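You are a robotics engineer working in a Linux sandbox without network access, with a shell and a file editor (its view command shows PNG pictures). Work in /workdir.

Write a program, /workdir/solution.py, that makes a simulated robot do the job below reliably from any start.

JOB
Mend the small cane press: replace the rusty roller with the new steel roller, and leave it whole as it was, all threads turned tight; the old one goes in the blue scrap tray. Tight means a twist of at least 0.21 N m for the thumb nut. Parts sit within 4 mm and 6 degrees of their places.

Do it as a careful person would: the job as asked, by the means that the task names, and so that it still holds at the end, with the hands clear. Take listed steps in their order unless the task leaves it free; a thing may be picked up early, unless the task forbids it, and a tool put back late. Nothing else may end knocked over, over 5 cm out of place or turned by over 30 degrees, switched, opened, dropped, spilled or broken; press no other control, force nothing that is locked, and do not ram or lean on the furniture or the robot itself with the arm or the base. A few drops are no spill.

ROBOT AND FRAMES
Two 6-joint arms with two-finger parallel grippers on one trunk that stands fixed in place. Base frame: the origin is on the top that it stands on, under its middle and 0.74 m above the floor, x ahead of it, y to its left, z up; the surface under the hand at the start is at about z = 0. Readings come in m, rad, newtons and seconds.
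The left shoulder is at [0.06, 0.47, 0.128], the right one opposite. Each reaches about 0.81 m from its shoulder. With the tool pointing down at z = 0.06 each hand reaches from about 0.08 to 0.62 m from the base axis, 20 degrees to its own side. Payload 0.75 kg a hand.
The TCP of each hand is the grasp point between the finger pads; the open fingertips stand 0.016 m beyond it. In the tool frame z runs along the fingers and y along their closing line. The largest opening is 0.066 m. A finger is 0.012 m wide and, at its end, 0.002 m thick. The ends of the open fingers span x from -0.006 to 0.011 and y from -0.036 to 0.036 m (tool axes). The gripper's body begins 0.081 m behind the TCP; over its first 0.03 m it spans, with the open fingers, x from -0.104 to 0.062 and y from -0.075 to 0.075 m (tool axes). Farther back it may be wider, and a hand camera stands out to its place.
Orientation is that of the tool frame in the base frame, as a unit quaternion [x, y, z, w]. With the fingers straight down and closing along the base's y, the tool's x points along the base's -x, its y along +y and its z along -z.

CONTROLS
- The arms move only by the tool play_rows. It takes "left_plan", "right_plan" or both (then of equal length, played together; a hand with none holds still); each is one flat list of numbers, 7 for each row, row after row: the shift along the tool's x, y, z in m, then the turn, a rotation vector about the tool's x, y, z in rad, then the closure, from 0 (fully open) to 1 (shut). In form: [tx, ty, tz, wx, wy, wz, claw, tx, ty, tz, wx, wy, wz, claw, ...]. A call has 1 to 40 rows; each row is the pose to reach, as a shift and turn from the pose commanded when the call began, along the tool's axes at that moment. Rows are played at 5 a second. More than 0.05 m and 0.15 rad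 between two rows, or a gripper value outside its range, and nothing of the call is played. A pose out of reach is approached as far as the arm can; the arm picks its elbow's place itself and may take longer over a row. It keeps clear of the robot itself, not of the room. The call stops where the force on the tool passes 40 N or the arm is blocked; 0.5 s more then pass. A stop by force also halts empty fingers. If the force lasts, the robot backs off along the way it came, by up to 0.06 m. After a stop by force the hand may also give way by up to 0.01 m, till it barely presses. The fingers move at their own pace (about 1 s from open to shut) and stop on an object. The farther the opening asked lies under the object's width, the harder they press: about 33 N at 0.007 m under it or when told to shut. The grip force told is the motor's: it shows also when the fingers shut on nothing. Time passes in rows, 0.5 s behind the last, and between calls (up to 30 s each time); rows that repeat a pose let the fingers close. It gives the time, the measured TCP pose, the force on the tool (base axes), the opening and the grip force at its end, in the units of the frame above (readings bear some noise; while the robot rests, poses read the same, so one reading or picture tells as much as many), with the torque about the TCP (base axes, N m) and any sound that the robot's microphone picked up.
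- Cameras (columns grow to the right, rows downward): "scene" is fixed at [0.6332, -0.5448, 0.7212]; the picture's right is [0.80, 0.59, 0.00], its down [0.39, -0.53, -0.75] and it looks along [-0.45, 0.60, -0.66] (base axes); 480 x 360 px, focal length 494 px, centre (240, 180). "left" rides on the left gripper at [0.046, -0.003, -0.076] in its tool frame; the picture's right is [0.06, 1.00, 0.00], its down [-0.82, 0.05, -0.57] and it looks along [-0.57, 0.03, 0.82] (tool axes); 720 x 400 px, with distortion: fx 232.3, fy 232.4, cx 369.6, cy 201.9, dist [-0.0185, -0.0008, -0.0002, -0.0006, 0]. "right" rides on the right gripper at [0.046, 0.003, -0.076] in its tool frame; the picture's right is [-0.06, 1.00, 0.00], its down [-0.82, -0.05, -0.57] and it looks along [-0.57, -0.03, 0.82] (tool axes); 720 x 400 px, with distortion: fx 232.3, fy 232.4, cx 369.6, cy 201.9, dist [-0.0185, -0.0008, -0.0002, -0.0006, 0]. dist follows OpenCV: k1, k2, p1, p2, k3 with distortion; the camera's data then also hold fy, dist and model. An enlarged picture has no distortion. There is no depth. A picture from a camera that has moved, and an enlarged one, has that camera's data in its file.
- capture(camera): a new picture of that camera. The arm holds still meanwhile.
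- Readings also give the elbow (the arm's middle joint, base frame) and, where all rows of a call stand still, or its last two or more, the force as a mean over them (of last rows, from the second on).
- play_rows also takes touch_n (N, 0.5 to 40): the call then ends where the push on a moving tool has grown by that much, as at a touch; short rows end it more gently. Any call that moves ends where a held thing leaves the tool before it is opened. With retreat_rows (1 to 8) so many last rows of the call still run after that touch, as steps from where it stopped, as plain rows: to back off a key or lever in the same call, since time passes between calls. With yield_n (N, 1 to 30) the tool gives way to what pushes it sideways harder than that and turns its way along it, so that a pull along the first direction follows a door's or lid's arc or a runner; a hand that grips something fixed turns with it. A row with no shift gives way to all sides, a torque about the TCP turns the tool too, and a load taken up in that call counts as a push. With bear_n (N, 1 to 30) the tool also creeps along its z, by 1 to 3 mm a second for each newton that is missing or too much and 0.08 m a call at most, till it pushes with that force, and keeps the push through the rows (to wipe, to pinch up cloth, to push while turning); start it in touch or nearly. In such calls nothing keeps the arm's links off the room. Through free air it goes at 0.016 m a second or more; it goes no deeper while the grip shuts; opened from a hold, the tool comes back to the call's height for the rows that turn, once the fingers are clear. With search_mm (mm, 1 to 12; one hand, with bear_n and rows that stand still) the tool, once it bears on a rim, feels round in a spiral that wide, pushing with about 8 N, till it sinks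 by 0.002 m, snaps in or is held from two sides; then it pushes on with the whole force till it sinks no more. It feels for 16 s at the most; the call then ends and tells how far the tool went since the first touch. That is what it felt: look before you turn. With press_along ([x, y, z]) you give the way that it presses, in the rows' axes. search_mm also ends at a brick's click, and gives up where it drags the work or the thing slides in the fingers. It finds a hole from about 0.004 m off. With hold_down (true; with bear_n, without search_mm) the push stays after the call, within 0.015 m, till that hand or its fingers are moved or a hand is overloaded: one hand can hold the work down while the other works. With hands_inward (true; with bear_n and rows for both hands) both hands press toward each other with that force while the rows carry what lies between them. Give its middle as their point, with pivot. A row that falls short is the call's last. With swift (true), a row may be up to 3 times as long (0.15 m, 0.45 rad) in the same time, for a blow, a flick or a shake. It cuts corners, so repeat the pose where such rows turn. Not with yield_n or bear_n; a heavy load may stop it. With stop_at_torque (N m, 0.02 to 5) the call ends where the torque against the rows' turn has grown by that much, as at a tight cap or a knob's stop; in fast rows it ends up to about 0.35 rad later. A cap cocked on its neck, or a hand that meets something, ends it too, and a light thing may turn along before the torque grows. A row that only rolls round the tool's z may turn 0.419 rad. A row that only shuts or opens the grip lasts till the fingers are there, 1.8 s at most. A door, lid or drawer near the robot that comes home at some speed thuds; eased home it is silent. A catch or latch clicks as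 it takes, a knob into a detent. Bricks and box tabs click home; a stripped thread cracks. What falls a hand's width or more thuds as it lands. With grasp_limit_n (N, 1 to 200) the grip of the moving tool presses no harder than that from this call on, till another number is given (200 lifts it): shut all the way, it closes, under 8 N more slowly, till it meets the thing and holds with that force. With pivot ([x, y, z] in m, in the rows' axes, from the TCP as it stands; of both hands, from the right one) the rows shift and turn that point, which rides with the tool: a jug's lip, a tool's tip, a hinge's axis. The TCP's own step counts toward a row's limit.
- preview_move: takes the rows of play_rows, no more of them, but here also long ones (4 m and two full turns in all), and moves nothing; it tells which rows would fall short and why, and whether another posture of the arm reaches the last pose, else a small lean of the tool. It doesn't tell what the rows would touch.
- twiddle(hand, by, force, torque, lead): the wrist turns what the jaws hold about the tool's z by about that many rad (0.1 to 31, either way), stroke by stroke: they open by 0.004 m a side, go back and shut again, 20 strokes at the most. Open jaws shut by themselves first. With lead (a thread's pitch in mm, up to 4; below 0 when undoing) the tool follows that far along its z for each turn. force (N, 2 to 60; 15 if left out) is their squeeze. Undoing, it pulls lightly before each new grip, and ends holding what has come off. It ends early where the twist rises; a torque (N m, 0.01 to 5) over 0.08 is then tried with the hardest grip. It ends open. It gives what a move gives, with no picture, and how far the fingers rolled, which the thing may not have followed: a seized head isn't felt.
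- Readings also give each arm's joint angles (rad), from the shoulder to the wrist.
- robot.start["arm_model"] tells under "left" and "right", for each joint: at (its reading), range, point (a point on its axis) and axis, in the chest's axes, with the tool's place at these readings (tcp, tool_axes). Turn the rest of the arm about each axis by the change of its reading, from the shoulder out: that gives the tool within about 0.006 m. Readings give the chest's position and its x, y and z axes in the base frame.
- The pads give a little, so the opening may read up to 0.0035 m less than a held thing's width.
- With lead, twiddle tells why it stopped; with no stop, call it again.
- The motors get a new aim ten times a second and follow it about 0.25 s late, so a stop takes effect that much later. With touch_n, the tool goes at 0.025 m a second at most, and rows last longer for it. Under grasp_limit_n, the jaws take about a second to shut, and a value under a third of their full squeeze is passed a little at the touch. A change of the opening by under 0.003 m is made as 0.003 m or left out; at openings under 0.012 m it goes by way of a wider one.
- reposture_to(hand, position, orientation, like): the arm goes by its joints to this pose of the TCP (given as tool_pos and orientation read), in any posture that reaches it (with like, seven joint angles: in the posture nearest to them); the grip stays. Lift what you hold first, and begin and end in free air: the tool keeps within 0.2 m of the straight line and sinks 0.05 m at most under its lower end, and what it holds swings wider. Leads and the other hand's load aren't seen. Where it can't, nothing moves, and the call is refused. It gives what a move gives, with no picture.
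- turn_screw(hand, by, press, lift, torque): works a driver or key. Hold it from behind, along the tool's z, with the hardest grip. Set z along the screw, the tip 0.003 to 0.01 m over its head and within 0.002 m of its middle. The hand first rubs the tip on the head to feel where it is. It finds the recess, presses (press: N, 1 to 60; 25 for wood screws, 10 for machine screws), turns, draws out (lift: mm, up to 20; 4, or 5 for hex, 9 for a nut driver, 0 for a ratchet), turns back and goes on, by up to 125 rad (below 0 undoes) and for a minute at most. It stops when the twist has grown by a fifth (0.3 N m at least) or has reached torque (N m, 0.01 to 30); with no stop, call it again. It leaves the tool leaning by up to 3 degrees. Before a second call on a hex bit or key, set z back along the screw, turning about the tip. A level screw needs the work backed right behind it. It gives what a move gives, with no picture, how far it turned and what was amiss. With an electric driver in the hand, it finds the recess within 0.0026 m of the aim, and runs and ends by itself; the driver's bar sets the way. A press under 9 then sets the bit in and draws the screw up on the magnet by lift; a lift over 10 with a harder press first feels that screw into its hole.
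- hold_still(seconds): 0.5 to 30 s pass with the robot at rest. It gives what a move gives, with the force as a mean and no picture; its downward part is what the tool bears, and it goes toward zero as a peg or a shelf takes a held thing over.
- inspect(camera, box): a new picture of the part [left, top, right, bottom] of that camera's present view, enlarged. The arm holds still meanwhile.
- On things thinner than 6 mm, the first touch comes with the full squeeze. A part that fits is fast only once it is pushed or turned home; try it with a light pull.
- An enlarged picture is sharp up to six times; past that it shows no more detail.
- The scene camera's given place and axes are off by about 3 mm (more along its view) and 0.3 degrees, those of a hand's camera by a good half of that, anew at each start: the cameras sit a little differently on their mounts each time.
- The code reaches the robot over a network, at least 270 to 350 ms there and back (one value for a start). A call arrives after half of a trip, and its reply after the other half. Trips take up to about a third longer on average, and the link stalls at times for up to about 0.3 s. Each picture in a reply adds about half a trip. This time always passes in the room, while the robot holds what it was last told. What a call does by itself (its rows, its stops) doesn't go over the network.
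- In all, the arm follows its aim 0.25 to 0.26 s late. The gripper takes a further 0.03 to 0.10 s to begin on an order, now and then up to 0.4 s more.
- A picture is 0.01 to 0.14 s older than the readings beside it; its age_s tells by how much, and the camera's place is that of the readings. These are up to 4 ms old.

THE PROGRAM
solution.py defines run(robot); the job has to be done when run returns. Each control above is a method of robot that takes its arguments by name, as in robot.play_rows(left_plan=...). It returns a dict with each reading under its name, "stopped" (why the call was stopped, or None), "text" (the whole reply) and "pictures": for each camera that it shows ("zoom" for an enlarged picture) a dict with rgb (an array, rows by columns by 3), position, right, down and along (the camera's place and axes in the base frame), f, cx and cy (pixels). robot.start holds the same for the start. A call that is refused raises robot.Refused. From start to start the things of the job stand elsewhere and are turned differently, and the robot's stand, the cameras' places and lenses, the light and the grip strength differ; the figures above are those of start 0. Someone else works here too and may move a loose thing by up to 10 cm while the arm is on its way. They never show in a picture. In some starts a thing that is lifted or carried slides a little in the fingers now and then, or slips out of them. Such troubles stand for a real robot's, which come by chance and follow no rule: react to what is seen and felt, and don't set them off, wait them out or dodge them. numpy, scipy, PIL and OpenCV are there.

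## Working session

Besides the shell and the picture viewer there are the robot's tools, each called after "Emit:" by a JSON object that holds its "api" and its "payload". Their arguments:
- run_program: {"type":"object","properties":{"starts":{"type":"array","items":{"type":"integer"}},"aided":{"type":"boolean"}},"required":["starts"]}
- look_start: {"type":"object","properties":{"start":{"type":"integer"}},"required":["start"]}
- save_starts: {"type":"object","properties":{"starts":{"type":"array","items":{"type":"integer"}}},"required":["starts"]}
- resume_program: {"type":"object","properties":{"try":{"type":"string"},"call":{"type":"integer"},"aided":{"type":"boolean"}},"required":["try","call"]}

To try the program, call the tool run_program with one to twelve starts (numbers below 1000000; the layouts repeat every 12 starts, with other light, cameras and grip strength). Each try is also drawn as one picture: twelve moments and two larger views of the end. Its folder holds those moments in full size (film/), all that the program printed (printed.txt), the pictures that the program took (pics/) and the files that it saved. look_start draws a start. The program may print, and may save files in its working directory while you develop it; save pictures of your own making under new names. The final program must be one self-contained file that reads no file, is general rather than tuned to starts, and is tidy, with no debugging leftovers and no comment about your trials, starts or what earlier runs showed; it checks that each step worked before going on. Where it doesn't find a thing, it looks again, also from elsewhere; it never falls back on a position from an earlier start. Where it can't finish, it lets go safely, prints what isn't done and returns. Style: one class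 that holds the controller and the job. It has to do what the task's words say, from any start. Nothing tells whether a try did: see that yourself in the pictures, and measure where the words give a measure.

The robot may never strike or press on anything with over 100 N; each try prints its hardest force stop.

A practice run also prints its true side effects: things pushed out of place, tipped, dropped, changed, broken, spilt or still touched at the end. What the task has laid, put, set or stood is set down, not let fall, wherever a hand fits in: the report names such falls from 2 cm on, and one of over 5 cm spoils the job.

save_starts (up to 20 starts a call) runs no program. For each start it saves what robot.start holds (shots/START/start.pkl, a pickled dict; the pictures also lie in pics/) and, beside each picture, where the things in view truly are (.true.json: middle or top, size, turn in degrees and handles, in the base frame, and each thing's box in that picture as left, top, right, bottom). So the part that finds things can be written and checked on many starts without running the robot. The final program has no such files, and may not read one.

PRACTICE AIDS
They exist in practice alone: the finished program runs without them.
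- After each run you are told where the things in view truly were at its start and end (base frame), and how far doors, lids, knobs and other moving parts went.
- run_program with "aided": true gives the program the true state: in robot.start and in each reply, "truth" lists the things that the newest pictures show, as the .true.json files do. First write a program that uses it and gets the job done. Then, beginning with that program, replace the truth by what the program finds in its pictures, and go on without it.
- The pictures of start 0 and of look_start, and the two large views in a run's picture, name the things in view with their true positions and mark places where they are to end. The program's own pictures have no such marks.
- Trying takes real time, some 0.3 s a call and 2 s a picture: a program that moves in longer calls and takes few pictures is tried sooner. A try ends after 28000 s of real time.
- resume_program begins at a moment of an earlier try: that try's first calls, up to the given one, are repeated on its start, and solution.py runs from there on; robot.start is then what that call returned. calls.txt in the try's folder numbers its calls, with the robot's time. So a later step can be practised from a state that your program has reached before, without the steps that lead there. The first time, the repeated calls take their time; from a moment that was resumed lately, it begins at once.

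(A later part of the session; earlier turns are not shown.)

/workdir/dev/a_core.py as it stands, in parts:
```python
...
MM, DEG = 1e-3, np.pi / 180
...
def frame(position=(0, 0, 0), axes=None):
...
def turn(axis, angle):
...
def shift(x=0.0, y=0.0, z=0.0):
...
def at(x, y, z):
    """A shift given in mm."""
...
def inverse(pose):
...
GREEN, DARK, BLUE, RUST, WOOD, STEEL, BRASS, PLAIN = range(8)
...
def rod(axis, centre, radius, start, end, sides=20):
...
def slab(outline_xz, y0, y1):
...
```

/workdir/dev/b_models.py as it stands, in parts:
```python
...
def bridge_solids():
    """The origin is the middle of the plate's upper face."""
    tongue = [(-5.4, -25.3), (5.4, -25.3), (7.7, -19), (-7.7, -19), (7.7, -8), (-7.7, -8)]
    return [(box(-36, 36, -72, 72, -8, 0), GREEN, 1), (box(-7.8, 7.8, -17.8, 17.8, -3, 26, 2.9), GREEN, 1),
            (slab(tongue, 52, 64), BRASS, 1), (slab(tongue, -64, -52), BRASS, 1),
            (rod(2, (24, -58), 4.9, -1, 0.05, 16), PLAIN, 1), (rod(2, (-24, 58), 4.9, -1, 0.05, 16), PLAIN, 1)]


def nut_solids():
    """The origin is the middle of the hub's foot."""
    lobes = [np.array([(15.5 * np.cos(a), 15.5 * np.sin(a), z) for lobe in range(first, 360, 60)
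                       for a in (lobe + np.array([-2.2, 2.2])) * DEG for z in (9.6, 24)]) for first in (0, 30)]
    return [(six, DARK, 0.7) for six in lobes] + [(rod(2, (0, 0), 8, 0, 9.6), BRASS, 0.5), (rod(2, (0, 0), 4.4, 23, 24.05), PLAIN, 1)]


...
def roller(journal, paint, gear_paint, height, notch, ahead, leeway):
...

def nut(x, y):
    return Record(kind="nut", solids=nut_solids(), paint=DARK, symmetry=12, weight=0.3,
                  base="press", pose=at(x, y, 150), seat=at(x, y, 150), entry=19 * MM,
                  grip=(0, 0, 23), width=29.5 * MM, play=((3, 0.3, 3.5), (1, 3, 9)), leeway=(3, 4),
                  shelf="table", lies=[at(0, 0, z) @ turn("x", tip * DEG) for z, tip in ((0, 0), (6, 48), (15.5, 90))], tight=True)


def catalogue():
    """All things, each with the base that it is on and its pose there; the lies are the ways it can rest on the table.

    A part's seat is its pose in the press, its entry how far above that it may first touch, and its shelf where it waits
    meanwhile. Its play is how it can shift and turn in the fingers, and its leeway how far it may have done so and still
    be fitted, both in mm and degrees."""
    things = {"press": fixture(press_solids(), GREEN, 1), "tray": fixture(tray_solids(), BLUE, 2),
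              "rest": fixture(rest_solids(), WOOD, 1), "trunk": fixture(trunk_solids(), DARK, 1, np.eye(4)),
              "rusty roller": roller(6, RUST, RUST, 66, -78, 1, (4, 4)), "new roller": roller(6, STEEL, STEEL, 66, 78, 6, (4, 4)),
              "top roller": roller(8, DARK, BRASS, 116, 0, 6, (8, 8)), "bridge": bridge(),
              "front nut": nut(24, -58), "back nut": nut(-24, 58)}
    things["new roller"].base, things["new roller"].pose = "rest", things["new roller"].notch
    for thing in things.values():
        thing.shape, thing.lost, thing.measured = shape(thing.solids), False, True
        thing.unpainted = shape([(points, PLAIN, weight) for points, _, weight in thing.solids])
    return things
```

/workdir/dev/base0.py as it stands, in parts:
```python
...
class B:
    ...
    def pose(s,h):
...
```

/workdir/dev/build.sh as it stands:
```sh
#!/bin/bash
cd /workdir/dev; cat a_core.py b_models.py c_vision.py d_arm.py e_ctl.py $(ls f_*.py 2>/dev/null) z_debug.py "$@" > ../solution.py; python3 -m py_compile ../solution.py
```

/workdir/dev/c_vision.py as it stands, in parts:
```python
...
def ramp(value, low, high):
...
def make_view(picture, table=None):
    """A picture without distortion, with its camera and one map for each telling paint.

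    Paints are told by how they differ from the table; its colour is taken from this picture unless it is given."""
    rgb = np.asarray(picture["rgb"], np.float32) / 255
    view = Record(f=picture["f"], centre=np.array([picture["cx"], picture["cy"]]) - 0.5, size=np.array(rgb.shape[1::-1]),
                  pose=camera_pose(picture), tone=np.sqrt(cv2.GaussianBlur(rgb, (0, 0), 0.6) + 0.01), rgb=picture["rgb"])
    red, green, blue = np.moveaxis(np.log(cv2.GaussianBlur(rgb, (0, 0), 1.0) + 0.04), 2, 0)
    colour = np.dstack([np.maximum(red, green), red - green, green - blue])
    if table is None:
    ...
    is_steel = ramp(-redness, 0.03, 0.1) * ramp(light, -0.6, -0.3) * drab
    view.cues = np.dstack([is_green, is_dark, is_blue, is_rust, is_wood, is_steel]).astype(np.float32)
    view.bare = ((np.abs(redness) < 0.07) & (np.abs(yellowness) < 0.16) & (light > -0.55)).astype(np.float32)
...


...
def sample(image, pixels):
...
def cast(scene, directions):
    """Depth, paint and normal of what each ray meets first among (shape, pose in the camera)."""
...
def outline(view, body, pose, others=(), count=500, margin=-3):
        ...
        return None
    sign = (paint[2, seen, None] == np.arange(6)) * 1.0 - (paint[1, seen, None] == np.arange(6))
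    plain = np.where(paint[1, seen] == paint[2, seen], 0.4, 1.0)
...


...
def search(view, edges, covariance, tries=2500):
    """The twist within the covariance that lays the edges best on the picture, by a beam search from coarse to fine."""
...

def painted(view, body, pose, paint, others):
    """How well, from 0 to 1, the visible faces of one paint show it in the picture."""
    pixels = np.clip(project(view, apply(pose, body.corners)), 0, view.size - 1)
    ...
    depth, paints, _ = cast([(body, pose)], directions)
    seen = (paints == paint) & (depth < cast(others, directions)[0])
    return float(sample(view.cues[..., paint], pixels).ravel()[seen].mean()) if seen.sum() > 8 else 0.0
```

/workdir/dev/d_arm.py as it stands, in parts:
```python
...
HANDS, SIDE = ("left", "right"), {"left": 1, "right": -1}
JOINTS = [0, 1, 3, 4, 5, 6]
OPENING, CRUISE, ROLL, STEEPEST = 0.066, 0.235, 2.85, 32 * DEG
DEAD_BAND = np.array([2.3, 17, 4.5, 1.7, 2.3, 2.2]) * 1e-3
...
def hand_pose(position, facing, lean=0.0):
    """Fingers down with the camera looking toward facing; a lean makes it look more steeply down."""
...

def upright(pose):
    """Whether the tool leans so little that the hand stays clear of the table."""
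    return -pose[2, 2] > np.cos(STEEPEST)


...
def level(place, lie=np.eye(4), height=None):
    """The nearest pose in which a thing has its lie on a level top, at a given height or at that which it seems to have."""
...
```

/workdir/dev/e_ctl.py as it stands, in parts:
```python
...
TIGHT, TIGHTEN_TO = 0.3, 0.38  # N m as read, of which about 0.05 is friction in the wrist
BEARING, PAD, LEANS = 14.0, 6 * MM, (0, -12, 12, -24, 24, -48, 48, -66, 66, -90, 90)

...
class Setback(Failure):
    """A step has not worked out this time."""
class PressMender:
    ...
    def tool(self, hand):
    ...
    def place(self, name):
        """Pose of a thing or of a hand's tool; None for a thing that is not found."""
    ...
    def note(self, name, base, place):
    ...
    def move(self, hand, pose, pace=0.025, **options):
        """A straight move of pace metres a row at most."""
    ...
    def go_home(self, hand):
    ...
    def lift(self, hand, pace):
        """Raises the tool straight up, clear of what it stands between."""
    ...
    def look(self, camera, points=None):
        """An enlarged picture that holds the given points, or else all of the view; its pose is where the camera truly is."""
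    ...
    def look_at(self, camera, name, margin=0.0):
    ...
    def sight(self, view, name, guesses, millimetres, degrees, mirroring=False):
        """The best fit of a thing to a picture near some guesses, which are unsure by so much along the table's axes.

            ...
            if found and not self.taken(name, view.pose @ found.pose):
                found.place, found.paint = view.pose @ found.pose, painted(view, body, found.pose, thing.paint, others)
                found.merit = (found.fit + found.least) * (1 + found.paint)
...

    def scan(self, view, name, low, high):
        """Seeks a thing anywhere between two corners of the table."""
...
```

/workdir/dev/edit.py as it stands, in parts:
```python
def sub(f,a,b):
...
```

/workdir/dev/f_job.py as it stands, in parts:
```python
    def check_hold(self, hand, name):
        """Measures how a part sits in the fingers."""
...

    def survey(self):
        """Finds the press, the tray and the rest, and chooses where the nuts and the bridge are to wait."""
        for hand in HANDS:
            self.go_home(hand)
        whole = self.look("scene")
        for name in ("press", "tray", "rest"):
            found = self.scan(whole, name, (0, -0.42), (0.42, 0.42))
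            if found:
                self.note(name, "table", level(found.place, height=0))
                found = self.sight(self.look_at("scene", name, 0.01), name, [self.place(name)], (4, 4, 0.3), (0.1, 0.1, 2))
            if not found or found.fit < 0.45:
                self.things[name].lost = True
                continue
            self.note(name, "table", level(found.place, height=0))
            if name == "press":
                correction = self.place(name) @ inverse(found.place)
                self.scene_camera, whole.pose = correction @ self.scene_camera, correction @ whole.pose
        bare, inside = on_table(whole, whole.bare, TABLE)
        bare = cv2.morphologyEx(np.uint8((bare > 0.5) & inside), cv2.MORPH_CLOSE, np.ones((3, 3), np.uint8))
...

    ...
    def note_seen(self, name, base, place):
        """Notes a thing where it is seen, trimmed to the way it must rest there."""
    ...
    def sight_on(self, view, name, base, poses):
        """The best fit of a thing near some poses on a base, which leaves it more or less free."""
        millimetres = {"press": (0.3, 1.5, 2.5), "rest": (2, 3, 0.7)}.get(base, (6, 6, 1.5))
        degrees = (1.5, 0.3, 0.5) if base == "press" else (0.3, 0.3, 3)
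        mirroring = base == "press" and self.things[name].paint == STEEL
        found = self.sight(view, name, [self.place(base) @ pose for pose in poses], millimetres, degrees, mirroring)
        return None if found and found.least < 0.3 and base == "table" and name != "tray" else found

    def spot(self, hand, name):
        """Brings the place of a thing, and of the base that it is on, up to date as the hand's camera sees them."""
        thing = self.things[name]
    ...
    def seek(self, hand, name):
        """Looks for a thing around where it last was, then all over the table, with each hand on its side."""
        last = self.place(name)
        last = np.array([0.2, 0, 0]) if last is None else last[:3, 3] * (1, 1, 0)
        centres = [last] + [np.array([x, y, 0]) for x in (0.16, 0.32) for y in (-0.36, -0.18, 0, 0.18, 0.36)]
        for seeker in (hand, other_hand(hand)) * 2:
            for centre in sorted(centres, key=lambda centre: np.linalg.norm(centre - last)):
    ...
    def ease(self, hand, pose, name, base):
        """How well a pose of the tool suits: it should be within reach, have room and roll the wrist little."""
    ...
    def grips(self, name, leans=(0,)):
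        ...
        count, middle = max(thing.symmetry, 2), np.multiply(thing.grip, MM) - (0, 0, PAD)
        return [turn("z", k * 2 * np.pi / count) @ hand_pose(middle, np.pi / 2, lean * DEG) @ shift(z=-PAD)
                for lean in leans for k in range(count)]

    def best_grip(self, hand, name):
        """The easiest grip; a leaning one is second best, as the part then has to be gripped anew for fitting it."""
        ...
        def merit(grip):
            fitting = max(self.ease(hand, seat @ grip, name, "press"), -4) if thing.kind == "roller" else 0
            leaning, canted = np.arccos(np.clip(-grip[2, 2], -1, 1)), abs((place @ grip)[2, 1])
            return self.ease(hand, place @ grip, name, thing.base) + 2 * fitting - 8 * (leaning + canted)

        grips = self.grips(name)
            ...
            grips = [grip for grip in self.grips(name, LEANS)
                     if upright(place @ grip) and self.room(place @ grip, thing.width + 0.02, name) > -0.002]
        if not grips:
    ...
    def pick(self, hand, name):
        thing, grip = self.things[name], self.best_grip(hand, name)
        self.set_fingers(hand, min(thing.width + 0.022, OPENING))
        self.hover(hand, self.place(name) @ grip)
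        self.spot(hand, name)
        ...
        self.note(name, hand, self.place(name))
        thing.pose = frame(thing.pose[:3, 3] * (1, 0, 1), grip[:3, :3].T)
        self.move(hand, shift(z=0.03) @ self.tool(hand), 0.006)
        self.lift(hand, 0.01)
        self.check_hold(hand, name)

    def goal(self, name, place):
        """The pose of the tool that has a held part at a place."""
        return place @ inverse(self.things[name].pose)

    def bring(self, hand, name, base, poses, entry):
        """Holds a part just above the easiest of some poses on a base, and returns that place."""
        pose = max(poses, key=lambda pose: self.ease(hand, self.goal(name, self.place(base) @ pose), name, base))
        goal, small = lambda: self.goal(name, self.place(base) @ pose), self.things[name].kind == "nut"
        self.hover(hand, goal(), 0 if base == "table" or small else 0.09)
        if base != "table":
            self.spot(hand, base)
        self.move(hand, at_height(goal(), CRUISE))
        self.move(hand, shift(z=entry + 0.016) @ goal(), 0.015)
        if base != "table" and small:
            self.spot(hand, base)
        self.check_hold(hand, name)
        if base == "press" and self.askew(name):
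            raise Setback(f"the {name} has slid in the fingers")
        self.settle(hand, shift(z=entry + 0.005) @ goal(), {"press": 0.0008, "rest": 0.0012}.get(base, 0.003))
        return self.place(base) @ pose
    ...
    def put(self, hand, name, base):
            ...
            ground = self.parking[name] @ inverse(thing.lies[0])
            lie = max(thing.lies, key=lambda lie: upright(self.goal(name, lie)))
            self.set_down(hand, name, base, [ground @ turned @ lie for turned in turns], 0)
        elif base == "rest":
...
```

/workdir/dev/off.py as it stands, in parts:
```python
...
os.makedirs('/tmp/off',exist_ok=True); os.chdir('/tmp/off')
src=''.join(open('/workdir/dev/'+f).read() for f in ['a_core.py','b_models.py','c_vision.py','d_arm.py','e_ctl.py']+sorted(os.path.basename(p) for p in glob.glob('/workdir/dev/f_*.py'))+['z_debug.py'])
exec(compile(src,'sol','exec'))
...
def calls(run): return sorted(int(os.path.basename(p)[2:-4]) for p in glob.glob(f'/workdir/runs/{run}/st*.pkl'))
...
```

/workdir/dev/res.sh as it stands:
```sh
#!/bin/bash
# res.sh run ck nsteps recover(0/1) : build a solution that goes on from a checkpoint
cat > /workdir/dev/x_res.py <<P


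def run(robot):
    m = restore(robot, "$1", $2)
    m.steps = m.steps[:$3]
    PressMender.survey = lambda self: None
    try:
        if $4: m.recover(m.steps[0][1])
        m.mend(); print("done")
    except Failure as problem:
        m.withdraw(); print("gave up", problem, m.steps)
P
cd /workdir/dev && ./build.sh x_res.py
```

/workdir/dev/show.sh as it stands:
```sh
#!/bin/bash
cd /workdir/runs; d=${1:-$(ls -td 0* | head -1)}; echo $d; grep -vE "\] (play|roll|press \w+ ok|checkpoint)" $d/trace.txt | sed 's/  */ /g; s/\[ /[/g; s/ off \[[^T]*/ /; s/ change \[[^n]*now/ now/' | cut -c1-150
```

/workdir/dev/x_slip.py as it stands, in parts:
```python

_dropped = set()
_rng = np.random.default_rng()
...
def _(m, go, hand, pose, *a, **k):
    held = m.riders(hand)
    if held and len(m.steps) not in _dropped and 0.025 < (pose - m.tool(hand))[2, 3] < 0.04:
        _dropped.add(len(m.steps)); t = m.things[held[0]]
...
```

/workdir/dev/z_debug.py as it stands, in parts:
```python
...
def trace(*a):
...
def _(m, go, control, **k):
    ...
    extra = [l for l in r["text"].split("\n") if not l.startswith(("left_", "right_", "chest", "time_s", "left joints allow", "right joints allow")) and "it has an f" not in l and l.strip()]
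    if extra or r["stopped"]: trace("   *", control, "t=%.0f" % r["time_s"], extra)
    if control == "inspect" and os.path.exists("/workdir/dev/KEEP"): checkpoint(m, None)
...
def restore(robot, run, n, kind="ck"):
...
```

```bash
cd /workdir/runs; python3 - <<'E'
import glob,re
for d in sorted(glob.glob('01[78]_start*')+glob.glob('02[47]_start*')):
    L=[re.sub(' +',' ',l).replace('[ ','[') for l in open(d+'/trace.txt')]
    row=[]
    for name in ('top roller','rusty roller'):
        i=next((i for i,l in enumerate(L) if 'held '+name in l),None)
        if i is None: continue
        P=[l for l in L[:i] if '] play' in l][-2:]
        s=[l for l in L[:i] if 'sight' in l and name in l][-1]
        g=lambda p:(re.search(r'miss \[(\S+) (\S+) (\S+) ?\]',p).group(3),re.search(r'F \[(\S+), (\S+), (\S+)\]',p).group(3))
        row.append('%s/%s %s/%s'%(g(P[0])+g(P[1]))+' y'+re.search(r' at \[(\S+) (\S+)',s).group(2)+' T'+re.search(r'T\[(\S+) (\S+)',s).group(2)+' '+re.search(r'now \[(\S+)',L[i]).group(1)+' t'+re.search(r'tilt (\S+)',L[i]).group(1))
    print(d[:3],d[9:].ljust(2),' | '.join(r.ljust(48) for r in row))
E
grep -E "^\[(389|39[0-9]|40[0-1])\] play" 027_start10/trace.txt | sed 's/  */ /g' | cut -c1-150;  grep -E "sight right rest" 027_start10/trace.txt | sed 's/  */ /g; s/off.*T\[/T[/' | tail -9 | cut -c1-150
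```

```text
017 12 8.9/-12.1 5.2/-13.5 y-1.5 T3 0.2 t-4.2           | 16.4/-13.8 4./-13.9 y-0.4 T3 2.4 t2.7           
017 15 11.5/-12.9 4.2/-11.2 y-2.1 T3 0.5 t0.7           | 14.1/-13.0 11.8/2.8 y0.5 T3 2.4 t2.4            
017 18 3.8/-11.4 8.4/-12.0 y-2.2 T3 0.6 t0.2            | 11.3/-11.9 9./-13.2 y-0.2 T3 2.1 t1.3           
017 19 6.9/-11.1 6.7/-11.7 y-1.8 T3 1.3 t0.2            | 15.1/-13.8 5.7/-13.8 y-0.8 T3 2.3 t2.4          
018 13 11.2/-12.9 8.4/-12.5 y-2.1 T3 -0.6 t0.3          | 14.6/-12.2 11.2/3.1 y0.8 T3 2.9 t1.5            
018 14 11.2/-11.4 3.2/-12.1 y-2. T3 0.8 t0.5            | 12.3/-12.5 -0.2/-14.1 y0.6 T3 3.1 t1.0          
018 16 12.1/-12.6 2.9/-12.8 y-1.8 T3 0.9 t0.5           | 12.5/-12.8 10.1/2.5 y0.6 T3 3. t0.2             
018 17 12.1/-13.8 8.8/-12.9 y-1.8 T3 0.4 t0.4           | 12.5/-11.4 12.4/0.9 y-0.9 T3 2.8 t0.8           
018 20 10.1/-12.4 4.5/-12.1 y-1.9 T3 0.9 t0.7           | 14.8/-14.4 10.1/2.4 y-0.4 T3 3. t0.9            
018 21 11.1/-12.5 8.5/-12.0 y-1.8 T3 -0.6 t1.0          | 8.5/-13.3 12.7/2.3 y0.7 T3 2.9 t5.0             
018 22 12.5/-13.7 9.5/-13.5 y-2.2 T3 1.2 t-0.0          | 12.4/-12.0 11.9/-0.6 y-0.5 T3 4.1 t1.6          
018 23 7.1/-12.3 4.1/-13.7 y-1.5 T3 0.2 t0.5            | 14.7/-12.9 2.1/-13.9 y-0.4 T3 2.5 t1.5          
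018 24 10.2/-12.2 2.8/-13.5 y-2. T3 -0.8 t0.2           | 13.3/-13.2 6.2/-13.7 y-0.7 T3 2.4 t2.7          
018 27 10.3/-12.5 6./-12.3 y-2. T3 -0.2 t0.7            | 14.9/-11.8 13.3/2.4 y-0.7 T3 2.5 t2.8           
018 30 6.7/-11.9 4.4/-13.0 y-2.2 T4 0.2 t0.9            | 13.9/-13.2 4.4/-10.0 y-0.9 T4 3.1 t2.2          
018 31 9./-10.7 6.3/-12.2 y-2.2 T3 -0.3 t0.4            | 15.7/-14.7 2.9/-13.6 y0.7 T3 3.3 t2.3           
024 25 13.7/-14.6 7./-13.2 y-0.1 T3 -1.7 t6.2           | 12.4/-12.9 13./1.7 y0.2 T4 4.3 t1.3             
024 26 6.5/-9.9 5.2/-11.2 y0.2 T3 -1.3 t0.8             | 14.6/-15.7 0.1/-13.2 y0.1 T5 3. t5.2            
024 28 11.9/-12.7 8.4/-12.7 y-1. T2 1.5 t1.5            | 11.9/-13.6 10.3/3.5 y0.5 T5 4.3 t1.0            
024 29 12.2/-14.5 9.2/-13.1 y-1.8 T2 -0. t1.0           | 10.1/-12.7 6.9/4.1 y-0.5 T4 3.3 t1.3            
024 33 13.5/-12.6 4./-11.9 y-0.9 T2 -0.2 t0.6           | 8.9/-15.1 15.6/4.1 y0.9 T5 4.3 t1.2             
024 35 8.5/-11.9 4.4/-14.3 y0.1 T3 -0.6 t1.5            | 15.8/-15.3 2.3/-14.4 y0.9 T5 4.6 t3.0           
027 0  10.2/-13.3 1.8/-11.1 y-2.6 T3 -0.9 t0.0          | 16.3/-14.3 2.6/-13.6 y0.5 T5 3.7 t2.4           
027 10 13./-15.6 8.3/-11.6 y-2.2 T3 -0.7 t4.7           | 11.8/-12.2 13.3/1.3 y0.2 T4 5.1 t6.2            
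027 2  10.4/-13.2 5.4/-12.4 y-1.3 T2 -0.7 t0.1          | 13.5/-14.4 5.5/-12.3 y0.1 T5 4.1 t5.1           
027 3  12./-12.4 5.2/-11.9 y-1.6 T2 -1.2 t1.2           | 13.8/-13.6 10.4/4.6 y0.3 T5 3.5 t4.5            
027 7  10.7/-12.8 4.8/-12.8 y-1.7 T2 0.8 t1.8           | 15.1/-13.4 7.7/-13.7 y0.4 T5 5.9 t3.2           
027 8  10.2/-12.7 8.3/-12.3 y-1.4 T2 -0.3 t1.8          | 74.7/-7.5 17.5/0.1 y-0.2 T4 4.7 t4.0            
[389] play right 1 to [ 72.1 -193.8 80.9] miss [ 0.1 -0.1 0.1] [ 0.3 -0.1 0. ] F [-0.3, 2.2, 3.3] gap 63.4 at [ 72.2 -193.9 80.8]
[390] play right 8 to [ 72.1 -193.8 37.9] miss [ -1.3 -11.4 -7.5] [ 2.3 -1.1 -0.3] F [12.4, 2.2, 15.0] gap 61.6 at [ 83.6 -193. 45.4]
[391] play right 2 to [ 72.1 -193.8 37.9] miss [ -1.5 -10.3 -6.9] [ 2. -1.1 -0.1] F [20.9, 0.6, 20.4] gap 60.0 at [ 82.4 -192.7 44.8]
[392] play right 2 to [ 72.1 -193.8 37.9] miss [-1.1 -9.3 -6.7] [ 1.4 -1.1 -0. ] F [21.4, -0.8, 21.1] gap 60.0 at [ 81.4 -193. 44.6]
[393] play right 2 to [ 72.1 -193.8 37.9] miss [-0.9 -5.8 -5.8] [ 0.9 -0.7 0.1] F [19.5, -5.2, 20.2] gap 60.2 at [ 78. -193.1 43.7]
[394] play right 1 to [ 72.1 -193.8 37.9] miss [-0.9 -5.7 -5.6] [ 0.9 -0.7 0.1] F [20.3, -4.3, 22.5] gap 60.0 at [ 77.9 -193.1 43.5]
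[395] play right 1 to [ 72.1 -193.8 37.9] miss [-1. -5.5 -5.5] [ 0.9 -0.7 -0. ] F [20.3, -5.4, 25.1] gap 60.2 at [ 77.7 -193. 43.4]
[396] play right 1 to [ 72.1 -193.8 37.9] miss [-1. -5.4 -5.4] [ 0.9 -0.7 -0. ] F [20.1, -5.2, 24.8] gap 60.2 at [ 77.6 -193. 43.3]
[398] play right 4 to [ 69.1 -192.2 73.3] miss [ 4.5 10.7 10.1] [-2.3 1.8 0.9] F [0.5, 1.0, -14.4] gap 42.8 at [ 58.2 -196.3 63.2]
[400] play right 3 to [ 59.5 -195.2 111.7] miss [-1.2 2.5 -3.6] [-0.3 -0.4 0.5] F [-0.3, -0.2, -7.9] gap 49.8 at [ 57.2 -193.8 115.4]
[508] sight right rest REJECTED fit 0.24 least 0.21 paint 0.54 len 2161 at [ 100.9 -211.4 0.1] yaw -4.9 T[ -30 -202 21]/85/0
[508] sight right rest REJECTED fit 0.23 least 0.17 paint 0.55 len 1886 at [ 99.5 -215.5 -2.9] yaw 175.1 T[ -30 -202 21]/85/0
[510] sight right rest fit 0.64 least 0.63 paint 0.83 len 1353 at [ -29.5 -200.6 0.4] yaw -4.7 T[ -30 -202 21]/85/0
[511] sight right rest fit 0.70 least 0.69 paint 0.84 len 1648 at [ -29.7 -200.5 0.4] yaw -4.8 T[ -30 -202 21]/85/0
[511] sight right rest fit 0.71 least 0.70 paint 0.83 len 1645 at [ -29.7 -200.5 0.5] yaw -4.8 T[ -30 -202 21]/85/0
[514] sight right rest fit 0.64 least 0.59 paint 0.76 len 2675 at [ -29.4 -200.9 0.4] yaw -4.8 T[ -30 -202 21]/85/0
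[517] sight right rest fit 0.56 least 0.53 paint 0.70 len 1596 at [ -27.9 -200.1 1.1] yaw -4.9 T[ -30 -202 21]/85/0
[538] sight right rest fit 0.50 least 0.37 paint 0.78 len 2635 at [ -28.1 -204. 1.6] yaw -5.1 T[ -55 -202 21]/85/0
[541] sight right rest fit 0.44 least 0.43 paint 0.75 len 1781 at [ -27.6 -203.2 1.2] yaw -5.0 T[ -55 -202 21]/85/0
```

```bash
cd /workdir/dev; ./show.sh 027_start7 | awk -F'[][]' '$2>=703 && $2<=778' | sed 's/T\[24 -58 162\]\/-5\/0//' | cut -c1-130; ./show.sh 027_start10 | awk -F'[][]' '($2>=243 && $2<=275) || ($2>=652 && $2<=680)' | sed 's/T\[103 123 12\]\/60\/0//' | cut -c1-125
```

```text
[703] DROPPED back nut from 25  T[96 134 16]/39/90
[703] SETBACK test drop  T[96 134 16]/39/90
[709] sight left back nut REJECTED fit 0.24 least 0.18 paint 0.11 len 130 at [-22. 61.4 156.8] yaw 8.6  T[96 134 16]/39/90
[709] sight left back nut fit 0.83 least 0.83 paint 0.98 len 142 at [104.3 124.2 17.1] yaw -141.6  T[96 134 16]/39/90
[710] sight left back nut fit 0.50 least 0.40 paint 0.99 len 569 at [83.1 150.4 16.2] yaw 39.1  T[96 134 16]/39/90
[710] sight left back nut fit 0.50 least 0.44 paint 0.99 len 595 at [82.9 150.7 17.3] yaw 39.0  T[96 134 16]/39/90
[713] sight left back nut fit 0.55 least 0.47 paint 0.99 len 430 at [83.1 150.5 17.2] yaw 38.3  T[96 134 16]/39/90
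[715] sight left back nut fit 0.40 least 0.40 paint 0.99 len 490 at [83. 150.7 19.2] yaw 39.1  T[96 134 16]/39/90
[727] held back nut fit 0.71 least 0.49 n 13 now [-7.5 0.2 8.3] tilt -66.9 at [83.5 153.9 180.7]  T[96 138 182]/39/89
[732] held back nut fit 0.67 least 0.42 n 25 now [-7.5 0.3 8.3] tilt -66.9 at [116.1 111.4 24.3]  T[122 99 38]/6/133
[736] ended back nut -1.0 [116.1 110.7 5. ]  T[122 99 20]/5/133
[740] sight left back nut REJECTED fit 0.17 least 0.15 paint 0.51 len 552 at [102.2 121.6 5. ] yaw 36.1 
[740] SETBACK the back nut is not where it was 
[746] sight left back nut REJECTED fit 0.28 least 0.20 paint 0.17 len 120 at [-23.8 59. 154.6] yaw -1.7 
[746] sight left back nut fit 0.57 least 0.55 paint 0.66 len 182 at [107.3 112.6 -0. ] yaw 11.4 
[747] sight left back nut fit 0.39 least 0.38 paint 0.65 len 556 at [107. 112.6 -1.1] yaw 13.9 
[747] sight left back nut fit 0.61 least 0.55 paint 0.65 len 552 at [107.5 111.8 -4.1] yaw 13.9 
[750] sight left back nut fit 0.66 least 0.66 paint 0.62 len 474 at [107. 110.7 -5.2] yaw 13.9 
[752] sight left back nut fit 0.67 least 0.66 paint 0.65 len 554 at [108.2 110.5 -6.8] yaw 13.9 
[758] held back nut fit 0.60 least 0.59 n 5 now [-0.1 -0.1 0.2] tilt 0.7 at [106.6 114.4 159.1]  T[106 114 179]/44/179
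[765] held back nut fit 0.61 least 0.60 n 5 now [-0.1 -0.1 0.1] tilt 0.6 at [-22.7 57.8 184.3]  T[-23 57 204]/-30/179
[777] held back nut fit 0.55 least 0.55 n 5 now [-0. -0.1 0.1] tilt 0.3 at [-24.5 59.1 151.9]  T[-24 58 172]/-30/179
[778] ended back nut -5.6 [-24.5 59.1 151.9]  T[-24 58 171]/-30/179
[778] SETBACK the back nut has missed its stud  T[-24 58 171]/-30/179
[245] held top roller fit 0.78 least 0.64 n 5 now [-0.7 -0. -3.5] tilt 4.7 at [-0.3 -1. 209.8] T[0 3 210]/90/9
[248] sight right rest fit 0.62 least 0.31 paint 0.99 len 997 at [20.4 -200.7 1.1] yaw -1.2 T[-10 -201 21]/89/0
[251] held top roller fit 0.72 least 0.65 n 5 now [-0.8 -0.2 -3.5] tilt 4.9 at [19.7 -201.9 70.2] T[19 -198 69]/88/9
[258] ended top roller -0.6 [19.5 -200.1 38.5] T[19 -196 38]/89/10
[262] sight right rest fit 0.49 least 0.45 paint 0.70 len 2792 at [22.4 -198.5 0.4] yaw -2.0 T[-7 -199 21]/88/0
[263] sight right top roller fit 0.63 least 0.54 paint 0.86 len 768 at [22.2 -198.8 39.3] yaw -2.0 T[22 -194 38]/88/31
[270] sight left rusty roller fit 0.90 least 0.70 paint 0.78 len 474 at [0. -0.4 65.8] yaw 0.2 T[0 3 66]/90/0
[274] sight left rusty roller fit 0.79 least 0.37 paint 0.84 len 812 at [0. -0.1 66.2] yaw 0.2 T[0 3 66]/90/0
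[652] * play_rows t=1332 ['stops so far: 1, the hardest at 40 N']
[653] * play_rows t=1334 ['stops so far: 1, the hardest at 40 N']
[654] * play_rows t=1338 ['stops so far: 1, the hardest at 40 N']
[655] * play_rows t=1340 ['stops so far: 1, the hardest at 40 N']
[656] * play_rows t=1342 ['stops so far: 1, the hardest at 40 N']
[657] sight right front nut REJECTED fit 0.11 least 0.06 paint 0.01 len 244 at [25.6 -62.3 159.5] yaw 9.6 T[94 -161 12]/-89/1
[657] sight right front nut fit 0.65 least 0.63 paint 0.52 len 198 at [93.9 -162.4 0. ] yaw 30.4 T[94 -161 12]/-89/180 
[658] sight right front nut fit 0.42 least 0.42 paint 0.62 len 547 at [93.8 -162.4 -1. ] yaw 1.4 T[94 -161 12]/-89/180 
[658] sight right front nut fit 0.64 least 0.63 paint 0.62 len 545 at [94.2 -162. -4. ] yaw 1.2 T[94 -161 12]/-89/180 
[659] * play_rows t=1358 ['stops so far: 1, the hardest at 40 N']
[660] * play_rows t=1360 ['stops so far: 1, the hardest at 40 N']
[661] sight right front nut fit 0.67 least 0.64 paint 0.55 len 414 at [93.2 -161.2 -4.9] yaw 1.3 T[94 -161 12]/-89/180 
[662] * play_rows t=1364 ['stops so far: 1, the hardest at 40 N']
[663] sight right front nut fit 0.67 least 0.64 paint 0.60 len 516 at [94.5 -161. -6.7] yaw 1.4 T[94 -161 12]/-89/180 
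[664] * play_rows t=1367 ['stops so far: 1, the hardest at 40 N']
[665] * play_rows t=1370 ['stops so far: 1, the hardest at 40 N']
[666] * play_rows t=1371 ['stops so far: 1, the hardest at 40 N']
[667] * play_rows t=1372 ['stops so far: 1, the hardest at 40 N']
[668] * play_rows t=1374 ['stops so far: 1, the hardest at 40 N']
[669] * play_rows t=1375 ['stops so far: 1, the hardest at 40 N']
[670] * play_rows t=1377 ['stops so far: 1, the hardest at 40 N']
[671] * play_rows t=1378 ['stops so far: 1, the hardest at 40 N']
[672] * play_rows t=1380 ['stops so far: 1, the hardest at 40 N']
[673] * play_rows t=1382 ['stops so far: 1, the hardest at 40 N']
[674] * play_rows t=1386 ['stops so far: 1, the hardest at 40 N']
[675] held front nut fit 0.57 least 0.57 n 5 now [-2.3 -0.1 0.2] tilt 0.9 at [91.7 -162.9 157.8] T[91 -163 177]/-88/180 
[676] * play_rows t=1391 ['stops so far: 1, the hardest at 40 N']
[677] * play_rows t=1394 ['stops so far: 1, the hardest at 40 N']
[679] * play_rows t=1397 ['stops so far: 1, the hardest at 40 N']
[680] * play_rows t=1398 ['stops so far: 1, the hardest at 40 N']
```

```bash
cd /workdir/dev; cat > t36.py <<'E'
from off import *
import off
def load(run,call):
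    n=sum(1 for l in open(f'/workdir/runs/{run}/calls.txt') if 'inspect' in l and int(l.split()[0].strip(':.'))<=call)
    p=sorted(glob.glob(f'/workdir/runs/{run}/pics/*_zoom.png'),key=lambda s:int(os.path.basename(s).split('_')[0]))[n-1]
    return cv2.imread(p)[...,::-1].copy()
ims=[]
for run,ck,calls_,cam in (('027_start7',703,(710,715,747,752),'left'),('027_start10',651,(657,658,663,675),'right')):
    m=restore(None,run,ck); t=m.tints[cam]
    for c in calls_:
        rgb=load(run,c); r,g,b=np.moveaxis(np.log(cv2.GaussianBlur(rgb.astype(np.float32)/255,(0,0),1.)+.04),2,0)
        y=g-b-t[2]; red=r-g-t[1]
        cue=ramp(y,0.2,0.45)
        ims.append(np.vstack([rgb[...,::-1],np.dstack([ramp(red,0,.4)*255,cue*255,cue*255]).astype(np.uint8)])[::2,::2])
cv2.imwrite('/tmp/a.png',np.vstack([np.hstack(ims[:4]),np.hstack(ims[4:])]))
E
head -3 ../runs/027_start7/calls.txt | cut -c1-100; OMP_NUM_THREADS=1 python3 t36.py && echo made
```

```text
1 8.6 s play_rows
2 17.4 s play_rows
3 17.8 s inspect
made
```

View /tmp/a.png

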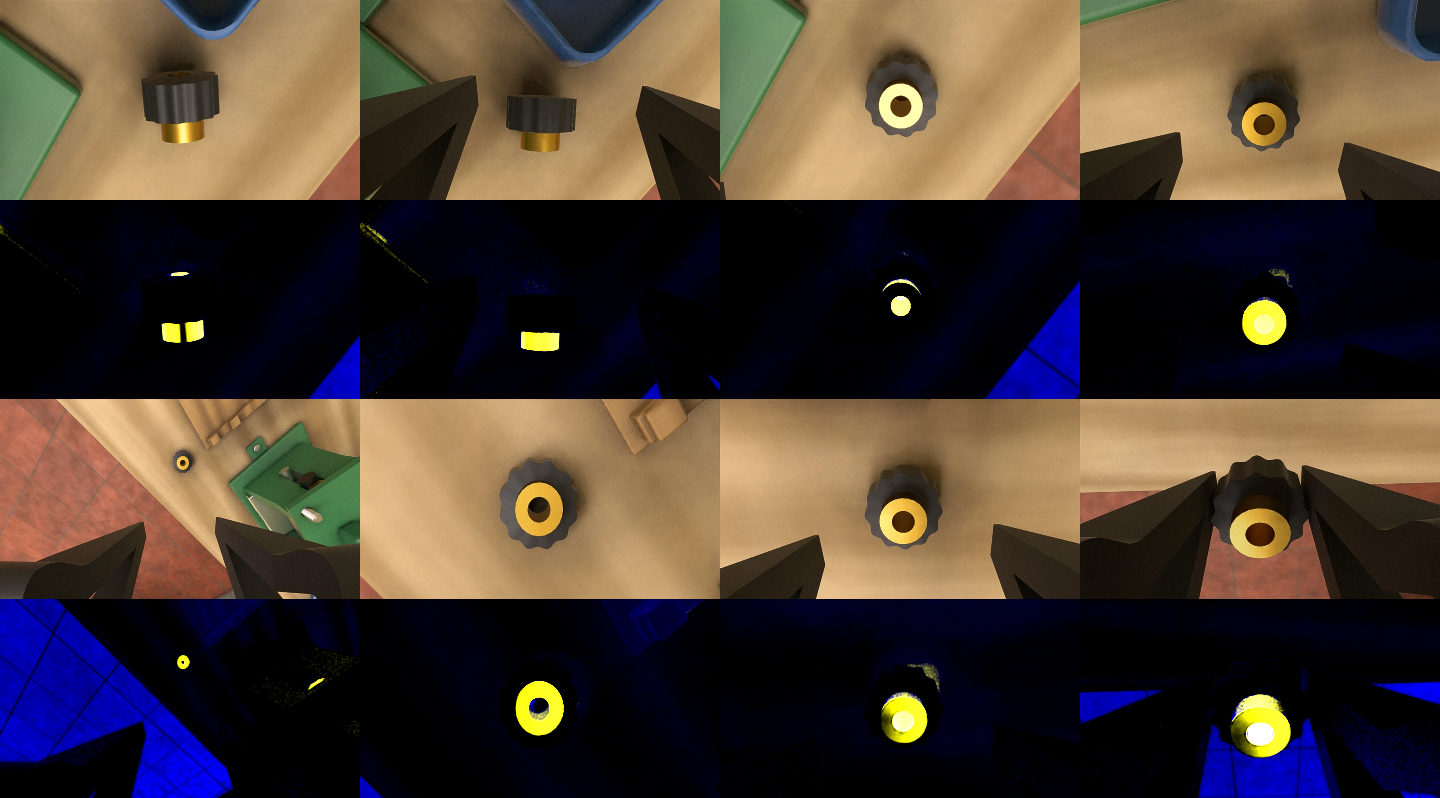

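```bash
cd /workdir/dev; cat > _e.py <<'E'
from edit import sub
sub('b_models.py', '(slab(tongue, 52, 64), BRASS, 1), (slab(tongue, -64, -52), BRASS, 1)', '(slab(tongue, 52, 64), PLAIN, 1), (slab(tongue, -64, -52), PLAIN, 1)')
sub('b_models.py', 'roller(8, DARK, BRASS, 116', 'roller(8, DARK, PLAIN, 116')
sub('b_models.py', '''    return [(six, DARK, 0.7) for six in lobes] + [(rod(2, (0, 0), 8, 0, 9.6), BRASS, 0.5), (rod(2, (0, 0), 4.4, 23, 24.05), PLAIN, 1)]''',
 '''    return [(six, DARK, 0.7) for six in lobes] + [(rod(2, (0, 0), 8, 0, 9.6), BRASS, 0.5),
                                                  (rod(2, (0, 0), 4.4, -0.05, 24.05), PLAIN, 1)]''')
sub('b_models.py', '''                  shelf="table", lies=[at(0, 0, z) @ turn("x", tip * DEG) for z, tip in ((0, 0), (6, 48), (15.5, 90))], tight=True)''',
 '''                  shelf="table", lies=[at(0, 0, z) @ turn("x", tip * DEG) for z, tip in toppled], tight=True)''')
sub('b_models.py', '''def nut(x, y):
''', '''def nut(x, y):
    """A toppled nut is righted by way of its lies, each of which the hand can turn into the one before."""
    toppled = ((0, 0), (6, 48), (15.5, 90), (25.4, 120), (24, 180))
''')
sub('c_vision.py', '''    view.cues = np.dstack([is_green, is_dark, is_blue, is_rust, is_wood, is_steel]).astype(np.float32)''',
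 '''    is_brass = ramp(yellowness, 0.2, 0.45)
    view.cues = np.dstack([is_green, is_dark, is_blue, is_rust, is_wood, is_steel, is_brass]).astype(np.float32)''')
sub('c_vision.py', '''== np.arange(6)) * 1.0 - (paint[1, seen, None] == np.arange(6))''', '''== np.arange(PLAIN)) * 1.0 - (paint[1, seen, None] == np.arange(PLAIN))''')
sub('c_vision.py', '''def painted(view, body, pose, paint, others):
    """How well, from 0 to 1, the visible faces of one paint show it in the picture."""''', '''def painted(view, body, pose, others):
    """How well, from 0 to 1, the visible faces of a shape show their paints in the picture."""''')
sub('c_vision.py', '''    seen = (paints == paint) & (depth < cast(others, directions)[0])
    return float(sample(view.cues[..., paint], pixels).ravel()[seen].mean()) if seen.sum() > 8 else 0.0''',
'''    seen = np.flatnonzero((paints != PLAIN) & (depth < cast(others, directions)[0]))
    return float(sample(view.cues, pixels).reshape(-1, PLAIN)[seen, paints[seen]].mean()) if len(seen) > 8 else 0.0''')
sub('e_ctl.py', 'painted(view, body, found.pose, thing.paint, others)', 'painted(view, body, found.pose, others)')
sub('e_ctl.py', '-66, 66, -90, 90)', '-66, 66, -90, 90, -150, 150)')
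sub('d_arm.py', '''def upright(pose):
    """Whether the tool leans so little that the hand stays clear of the table."""
    return -pose[2, 2] > np.cos(STEEPEST)
''', '''def slant(pose):
    """By how much the tool leans."""
    return np.arccos(np.clip(-pose[2, 2], -1, 1))
''')
sub('d_arm.py', '2.85, 32 * DEG', '2.85, 34 * DEG')
sub('f_job.py', '''            leaning, canted = np.arccos(np.clip(-grip[2, 2], -1, 1)), abs((place @ grip)[2, 1])
            return self.ease(hand, place @ grip, name, thing.base) + 2 * fitting - 8 * (leaning + canted)
''', '''            canted = abs((place @ grip)[2, 1])
            return self.ease(hand, place @ grip, name, thing.base) + 2 * fitting - 8 * (slant(grip) + canted)
''')
sub('f_job.py', 'if upright(place @ grip) and self.room', 'if slant(place @ grip) < STEEPEST and self.room')
sub('f_job.py', '''        return [turn("z", k * 2 * np.pi / count) @ hand_pose(middle, np.pi / 2, lean * DEG) @ shift(z=-PAD)
                for lean in leans for k in range(count)]''', '''        return [turn("z", k * 2 * np.pi / count) @ hand_pose(middle, np.pi / 2, lean * DEG)
                @ shift(z=-PAD if abs(lean) <= 90 else -2 * PAD) for lean in leans for k in range(count)]''')
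sub('f_job.py', '''            lie = max(thing.lies, key=lambda lie: upright(self.goal(name, lie)))
''', '''            lie = min((lie @ turned for lie in thing.lies for turned in turns),
                      key=lambda lie: max(slant(self.goal(name, lie)), STEEPEST))
''')
# fixtures from afar, tray and rest checks
sub('f_job.py', '''    def survey(self):
        """Finds the press, the tray and the rest, and chooses where the nuts and the bridge are to wait."""
        for hand in HANDS:
            self.go_home(hand)
        whole = self.look("scene")
        for name in ("press", "tray", "rest"):
            found = self.scan(whole, name, (0, -0.42), (0.42, 0.42))
            if found:
                self.note(name, "table", level(found.place, height=0))
                found = self.sight(self.look_at("scene", name, 0.01), name, [self.place(name)], (4, 4, 0.3), (0.1, 0.1, 2))
            if not found or found.fit < 0.45:
                self.things[name].lost = True
                continue
            self.note(name, "table", level(found.place, height=0))
            if name == "press":
                correction = self.place(name) @ inverse(found.place)
                self.scene_camera, whole.pose = correction @ self.scene_camera, correction @ whole.pose
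        bare, inside''', '''    def find_from_afar(self, name):
        """Whether the fixed camera finds the press, the tray or the rest; the press also shows how that camera stands."""
        for hand in HANDS:
            self.go_home(hand)
        found = self.scan(self.look("scene"), name, (0, -0.42), (0.42, 0.42))
        if found:
            self.note(name, "table", level(found.place, height=0))
            found = self.sight(self.look_at("scene", name, 0.01), name, [self.place(name)], (4, 4, 0.3), (0.1, 0.1, 2))
        if not found or found.fit < 0.45:
            return False
        self.note_seen(name, "table", level(found.place, height=0))
        if name == "press":
            self.scene_camera = self.place(name) @ inverse(found.place) @ self.scene_camera
        return True

    def survey(self):
        """Finds the press, the tray and the rest, and chooses where the nuts and the bridge are to wait."""
        for name in ("press", "tray", "rest"):
            self.things[name].lost = not self.find_from_afar(name)
        whole = self.look("scene")
        bare, inside''')
sub('f_job.py', '''        mirroring = base == "press" and self.things[name].paint == STEEL
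        found = self.sight(view, name, [self.place(base) @ pose for pose in poses], millimetres, degrees, mirroring)
        return None if found and found.least < 0.3 and base == "table" and name != "tray" else found
''', '''        mirroring = base == "press" and self.things[name].paint == STEEL
        poses = [pose @ at(x, 0, 0) for pose in poses for x in ((0, -BLOCKS, BLOCKS) if name == "rest" else (0,))]
        found = self.sight(view, name, [self.place(base) @ pose for pose in poses], millimetres, degrees, mirroring)
        doubtful = found and base == "table" and (found.fit < 0.5 if name == "tray" else found.least < 0.3)
        return None if doubtful else found
''')
sub('f_job.py', '''        """The best fit of a thing near some poses on a base, which leaves it more or less free."""''',
 '''        """The best fit of a thing near some poses on a base, which leaves it more or less free.

        The rest looks much the same when it is shifted by the spacing of its blocks, so these poses are tried as well."""''')
sub('e_ctl.py', 'BEARING, PAD, LEANS = 14.0, 6 * MM, (', 'BEARING, STICKING = 14.0, 22.0  # N as read\nBLOCKS, PAD, LEANS = 29, 6 * MM, (')
sub('f_job.py', '''        """Looks for a thing around where it last was, then all over the table, with each hand on its side."""
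        last = self.place(name)
''', '''        """Looks for a thing around where it last was, then all over the table, with each hand on its side."""
        last = self.place(name)
        if self.things[name].kind == "fixture" and self.find_from_afar(name):
            return
''')
sub('f_job.py', '''        thing.pose = frame(thing.pose[:3, 3] * (1, 0, 1), grip[:3, :3].T)
        self.move(hand, shift(z=0.03) @ self.tool(hand), 0.006)
        self.lift(hand, 0.01)
        self.check_hold(hand, name)
''', '''        thing.pose = frame(thing.pose[:3, 3] * (1, 0, 1), grip[:3, :3].T)
        if in_slots:
            self.draw_out(hand, name)
        else:
            self.move(hand, shift(z=0.03) @ self.tool(hand), 0.006)
        self.lift(hand, 0.01)
        self.check_hold(hand, name)

    def draw_out(self, hand, name):
        """Raises a roller step by step midway between the cheeks; where it sticks, it is eased back and levelled."""
        thing, seat, lead = self.things[name], self.place("press") @ self.things[name].seat, np.zeros(3)
        for _ in range(30):
            height = (self.place(name) - seat)[2, 3]
            if height > thing.entry:
                return
            wanted = self.goal(name, shift(z=height + 0.009) @ seat)
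            self.move(hand, shift(*lead) @ wanted, 0.005, touching=True)
            lead = np.clip(lead + 0.5 * (wanted - self.tool(hand))[:3, 3], (-0.0025, -0.0025, 0), (0.0025, 0.0025, 0.012))
            if -self.reading[hand + "_wrist_force"][2] > STICKING:
                self.move(hand, shift(z=-0.006) @ self.tool(hand), 0.005, touching=True)
                self.check_hold(hand, name)
                lead = np.zeros(3)
        raise Setback(f"the {name} sticks between the cheeks")
''')
sub('f_job.py', '''        thing, grip = self.things[name], self.best_grip(hand, name)
        self.set_fingers''', '''        thing, grip = self.things[name], self.best_grip(hand, name)
        in_slots = thing.kind == "roller" and thing.base == "press"
        self.set_fingers''')
sub('z_debug.py', '''    if extra or r["stopped"]''', '''    extra = [l for l in extra if not l.startswith("stops so far")]
    if extra or r["stopped"]''')
sub('x_slip.py', '''    if held and len(m.steps) not in _dropped and 0.025 < (pose - m.tool(hand))[2, 3] < 0.04:''', '''    if held and len(m.steps) not in _dropped and 0.007 < (pose - m.tool(hand))[2, 3] < 0.04 and m.things[held[0]].kind in DROP:''')
sub('x_slip.py', '_dropped = set()', '_dropped, DROP = set(), ("nut", "roller", "bridge")')
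E
python3 _e.py && grep -n "BRASS" *.py | grep -E "^[a-f]_" | cut -c1-140 && ./res.sh 027_start10 651 1 1 && echo built
```

```text
a_core.py:73:GREEN, DARK, BLUE, RUST, WOOD, STEEL, BRASS, PLAIN = range(8)
b_models.py:38:    return [(six, DARK, 0.7) for six in lobes] + [(rod(2, (0, 0), 8, 0, 9.6), BRASS, 0.5),
built
```

Emit:
{"api": "resume_program", "payload": {"try": "027_start10", "call": 651, "aided": true}}

```text
start 10: the program ran to its end; ended at 1762 s after 166 calls; force stops 1, the hardest at 40 N; side effects: none; picture: runs/028_start10/film.png
truly, at the start (base frame, m): new steel roller middle [0.238, -0.248, 0.036], turned 89.0 degrees; dark top roller middle [0.17, -0.047, 0.116], turned 90.0 degrees; press bridge middle [0.17, -0.05, 0.15], turned 90.0 degrees; thumb nut middle [0.194, -0.108, 0.162], turned 90.0 degrees; thumb nut middle [0.146, 0.008, 0.162], turned 90.0 degrees; rusty roller middle [0.17, -0.047, 0.066], turned 90.0 degrees; blue scrap tray inside top [0.157, 0.248, 0.004], turned 68.0 degrees; roller rest middle [0.16, -0.251, 0.021], turned 89.0 degrees; blue scrap tray middle [0.157, 0.248, 0.018], turned 68.0 degrees
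truly, at the end (base frame, m): new steel roller middle [0.17, -0.046, 0.066], turned 90.0 degrees; dark top roller middle [0.17, -0.047, 0.116], turned 90.0 degrees; press bridge middle [0.17, -0.051, 0.15], turned 90.0 degrees; thumb nut middle [0.194, -0.108, 0.162], turned -67.0 degrees; thumb nut middle [0.273, 0.073, 0.012], turned 60.0 degrees; rusty roller middle [0.161, 0.246, 0.027], turned 68.0 degrees; blue scrap tray inside top [0.157, 0.248, 0.004], turned 68.0 degrees; blue scrap tray middle [0.157, 0.248, 0.018], turned 68.0 degrees; roller rest middle [0.115, -0.254, 0.021], turned 84.0 degrees
done
```

```bash
cd /workdir/dev; ./show.sh 028_start10 | sed 's/T\[103 123 12\]\/60\/0//; s/front nut //' | grep -E "held|ended|SETBACK|tight|REJ" | cut -c1-110 | head -24; cat > x_both.py <<'E'


DROP = ("nut", "roller") 
E
./build.sh x_slip.py x_move.py x_both.py && echo ok
```

```text
[657] sight right REJECTED fit 0.13 least 0.10 paint 0.01 len 232 at [24.3 -59.7 155. ] yaw -4.5 T[94 -161 12]
[670] held fit 0.56 least 0.56 n 5 now [-2.6 -0. 16. ] tilt -148.9 at [93. -162. 193.4] T[93 -162 179]/-88/180
[675] held fit 0.64 least 0.64 n 5 now [-2.3 -0. 16.4] tilt -151.0 at [134.6 -124.9 41.7] T[139 -116 33]/-30/1
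[679] ended 1.8 [133.6 -122.4 27.2] T[138 -113 19]/-30/118 
[687] sight right REJECTED fit 0.28 least 0.21 paint 0.72 len 563 at [127.6 -133.2 29.2] yaw 93.9 T[135 -120 1
[687] SETBACK the is not where it was T[135 -120 16]/-30/90 
[692] sight right REJECTED fit 0.11 least 0.04 paint 0.01 len 174 at [24.3 -59.2 155. ] yaw 2.9 T[135 -120 16]
[695] sight right REJECTED fit 0.12 least 0.08 paint 0.01 len 270 at [24.1 -57.6 151.1] yaw -1.7 T[135 -120 16
[708] held fit 0.75 least 0.57 n 5 now [-9.3 0.3 8.7] tilt -65.1 at [126.7 -132.9 178.8] T[133 -122 181]/-30/9
[713] held fit 0.77 least 0.64 n 5 now [-9.4 0.3 8.8] tilt -65.0 at [135. -124. 20.] T[137 -118 29]/-32/48 
[718] ended -0.5 [135.7 -121.9 5.5] T[138 -116 15]/-32/48 
[735] held fit 0.52 least 0.48 n 5 now [-1.9 0. 0.6] tilt -24.2 at [130.1 -125.8 170.5] T[133 -116 178]/-32/50
[740] held fit 0.49 least 0.47 n 5 now [-1.8 0.1 0.4] tilt -23.9 at [135.1 -124.7 14.7] T[134 -125 26]/-61/1 
[744] ended 0.7 [133.8 -121.9 0.7] T[133 -123 12]/-60/0 
[762] held fit 0.69 least 0.68 n 5 now [-0.8 0. -0.3] tilt 0.8 at [129.7 -124.4 166.7] T[129 -124 179]/-59/1 
[769] held fit 0.67 least 0.64 n 5 now [-0.8 0. -0.3] tilt 0.6 at [25.6 -56.7 185.6] T[25 -57 198]/-60/1 
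[776] ended -0.2 [24. -57.6 157.3] T[24 -58 169]/-60/0 
[812] tightened 0.40 calls 17
ok
```

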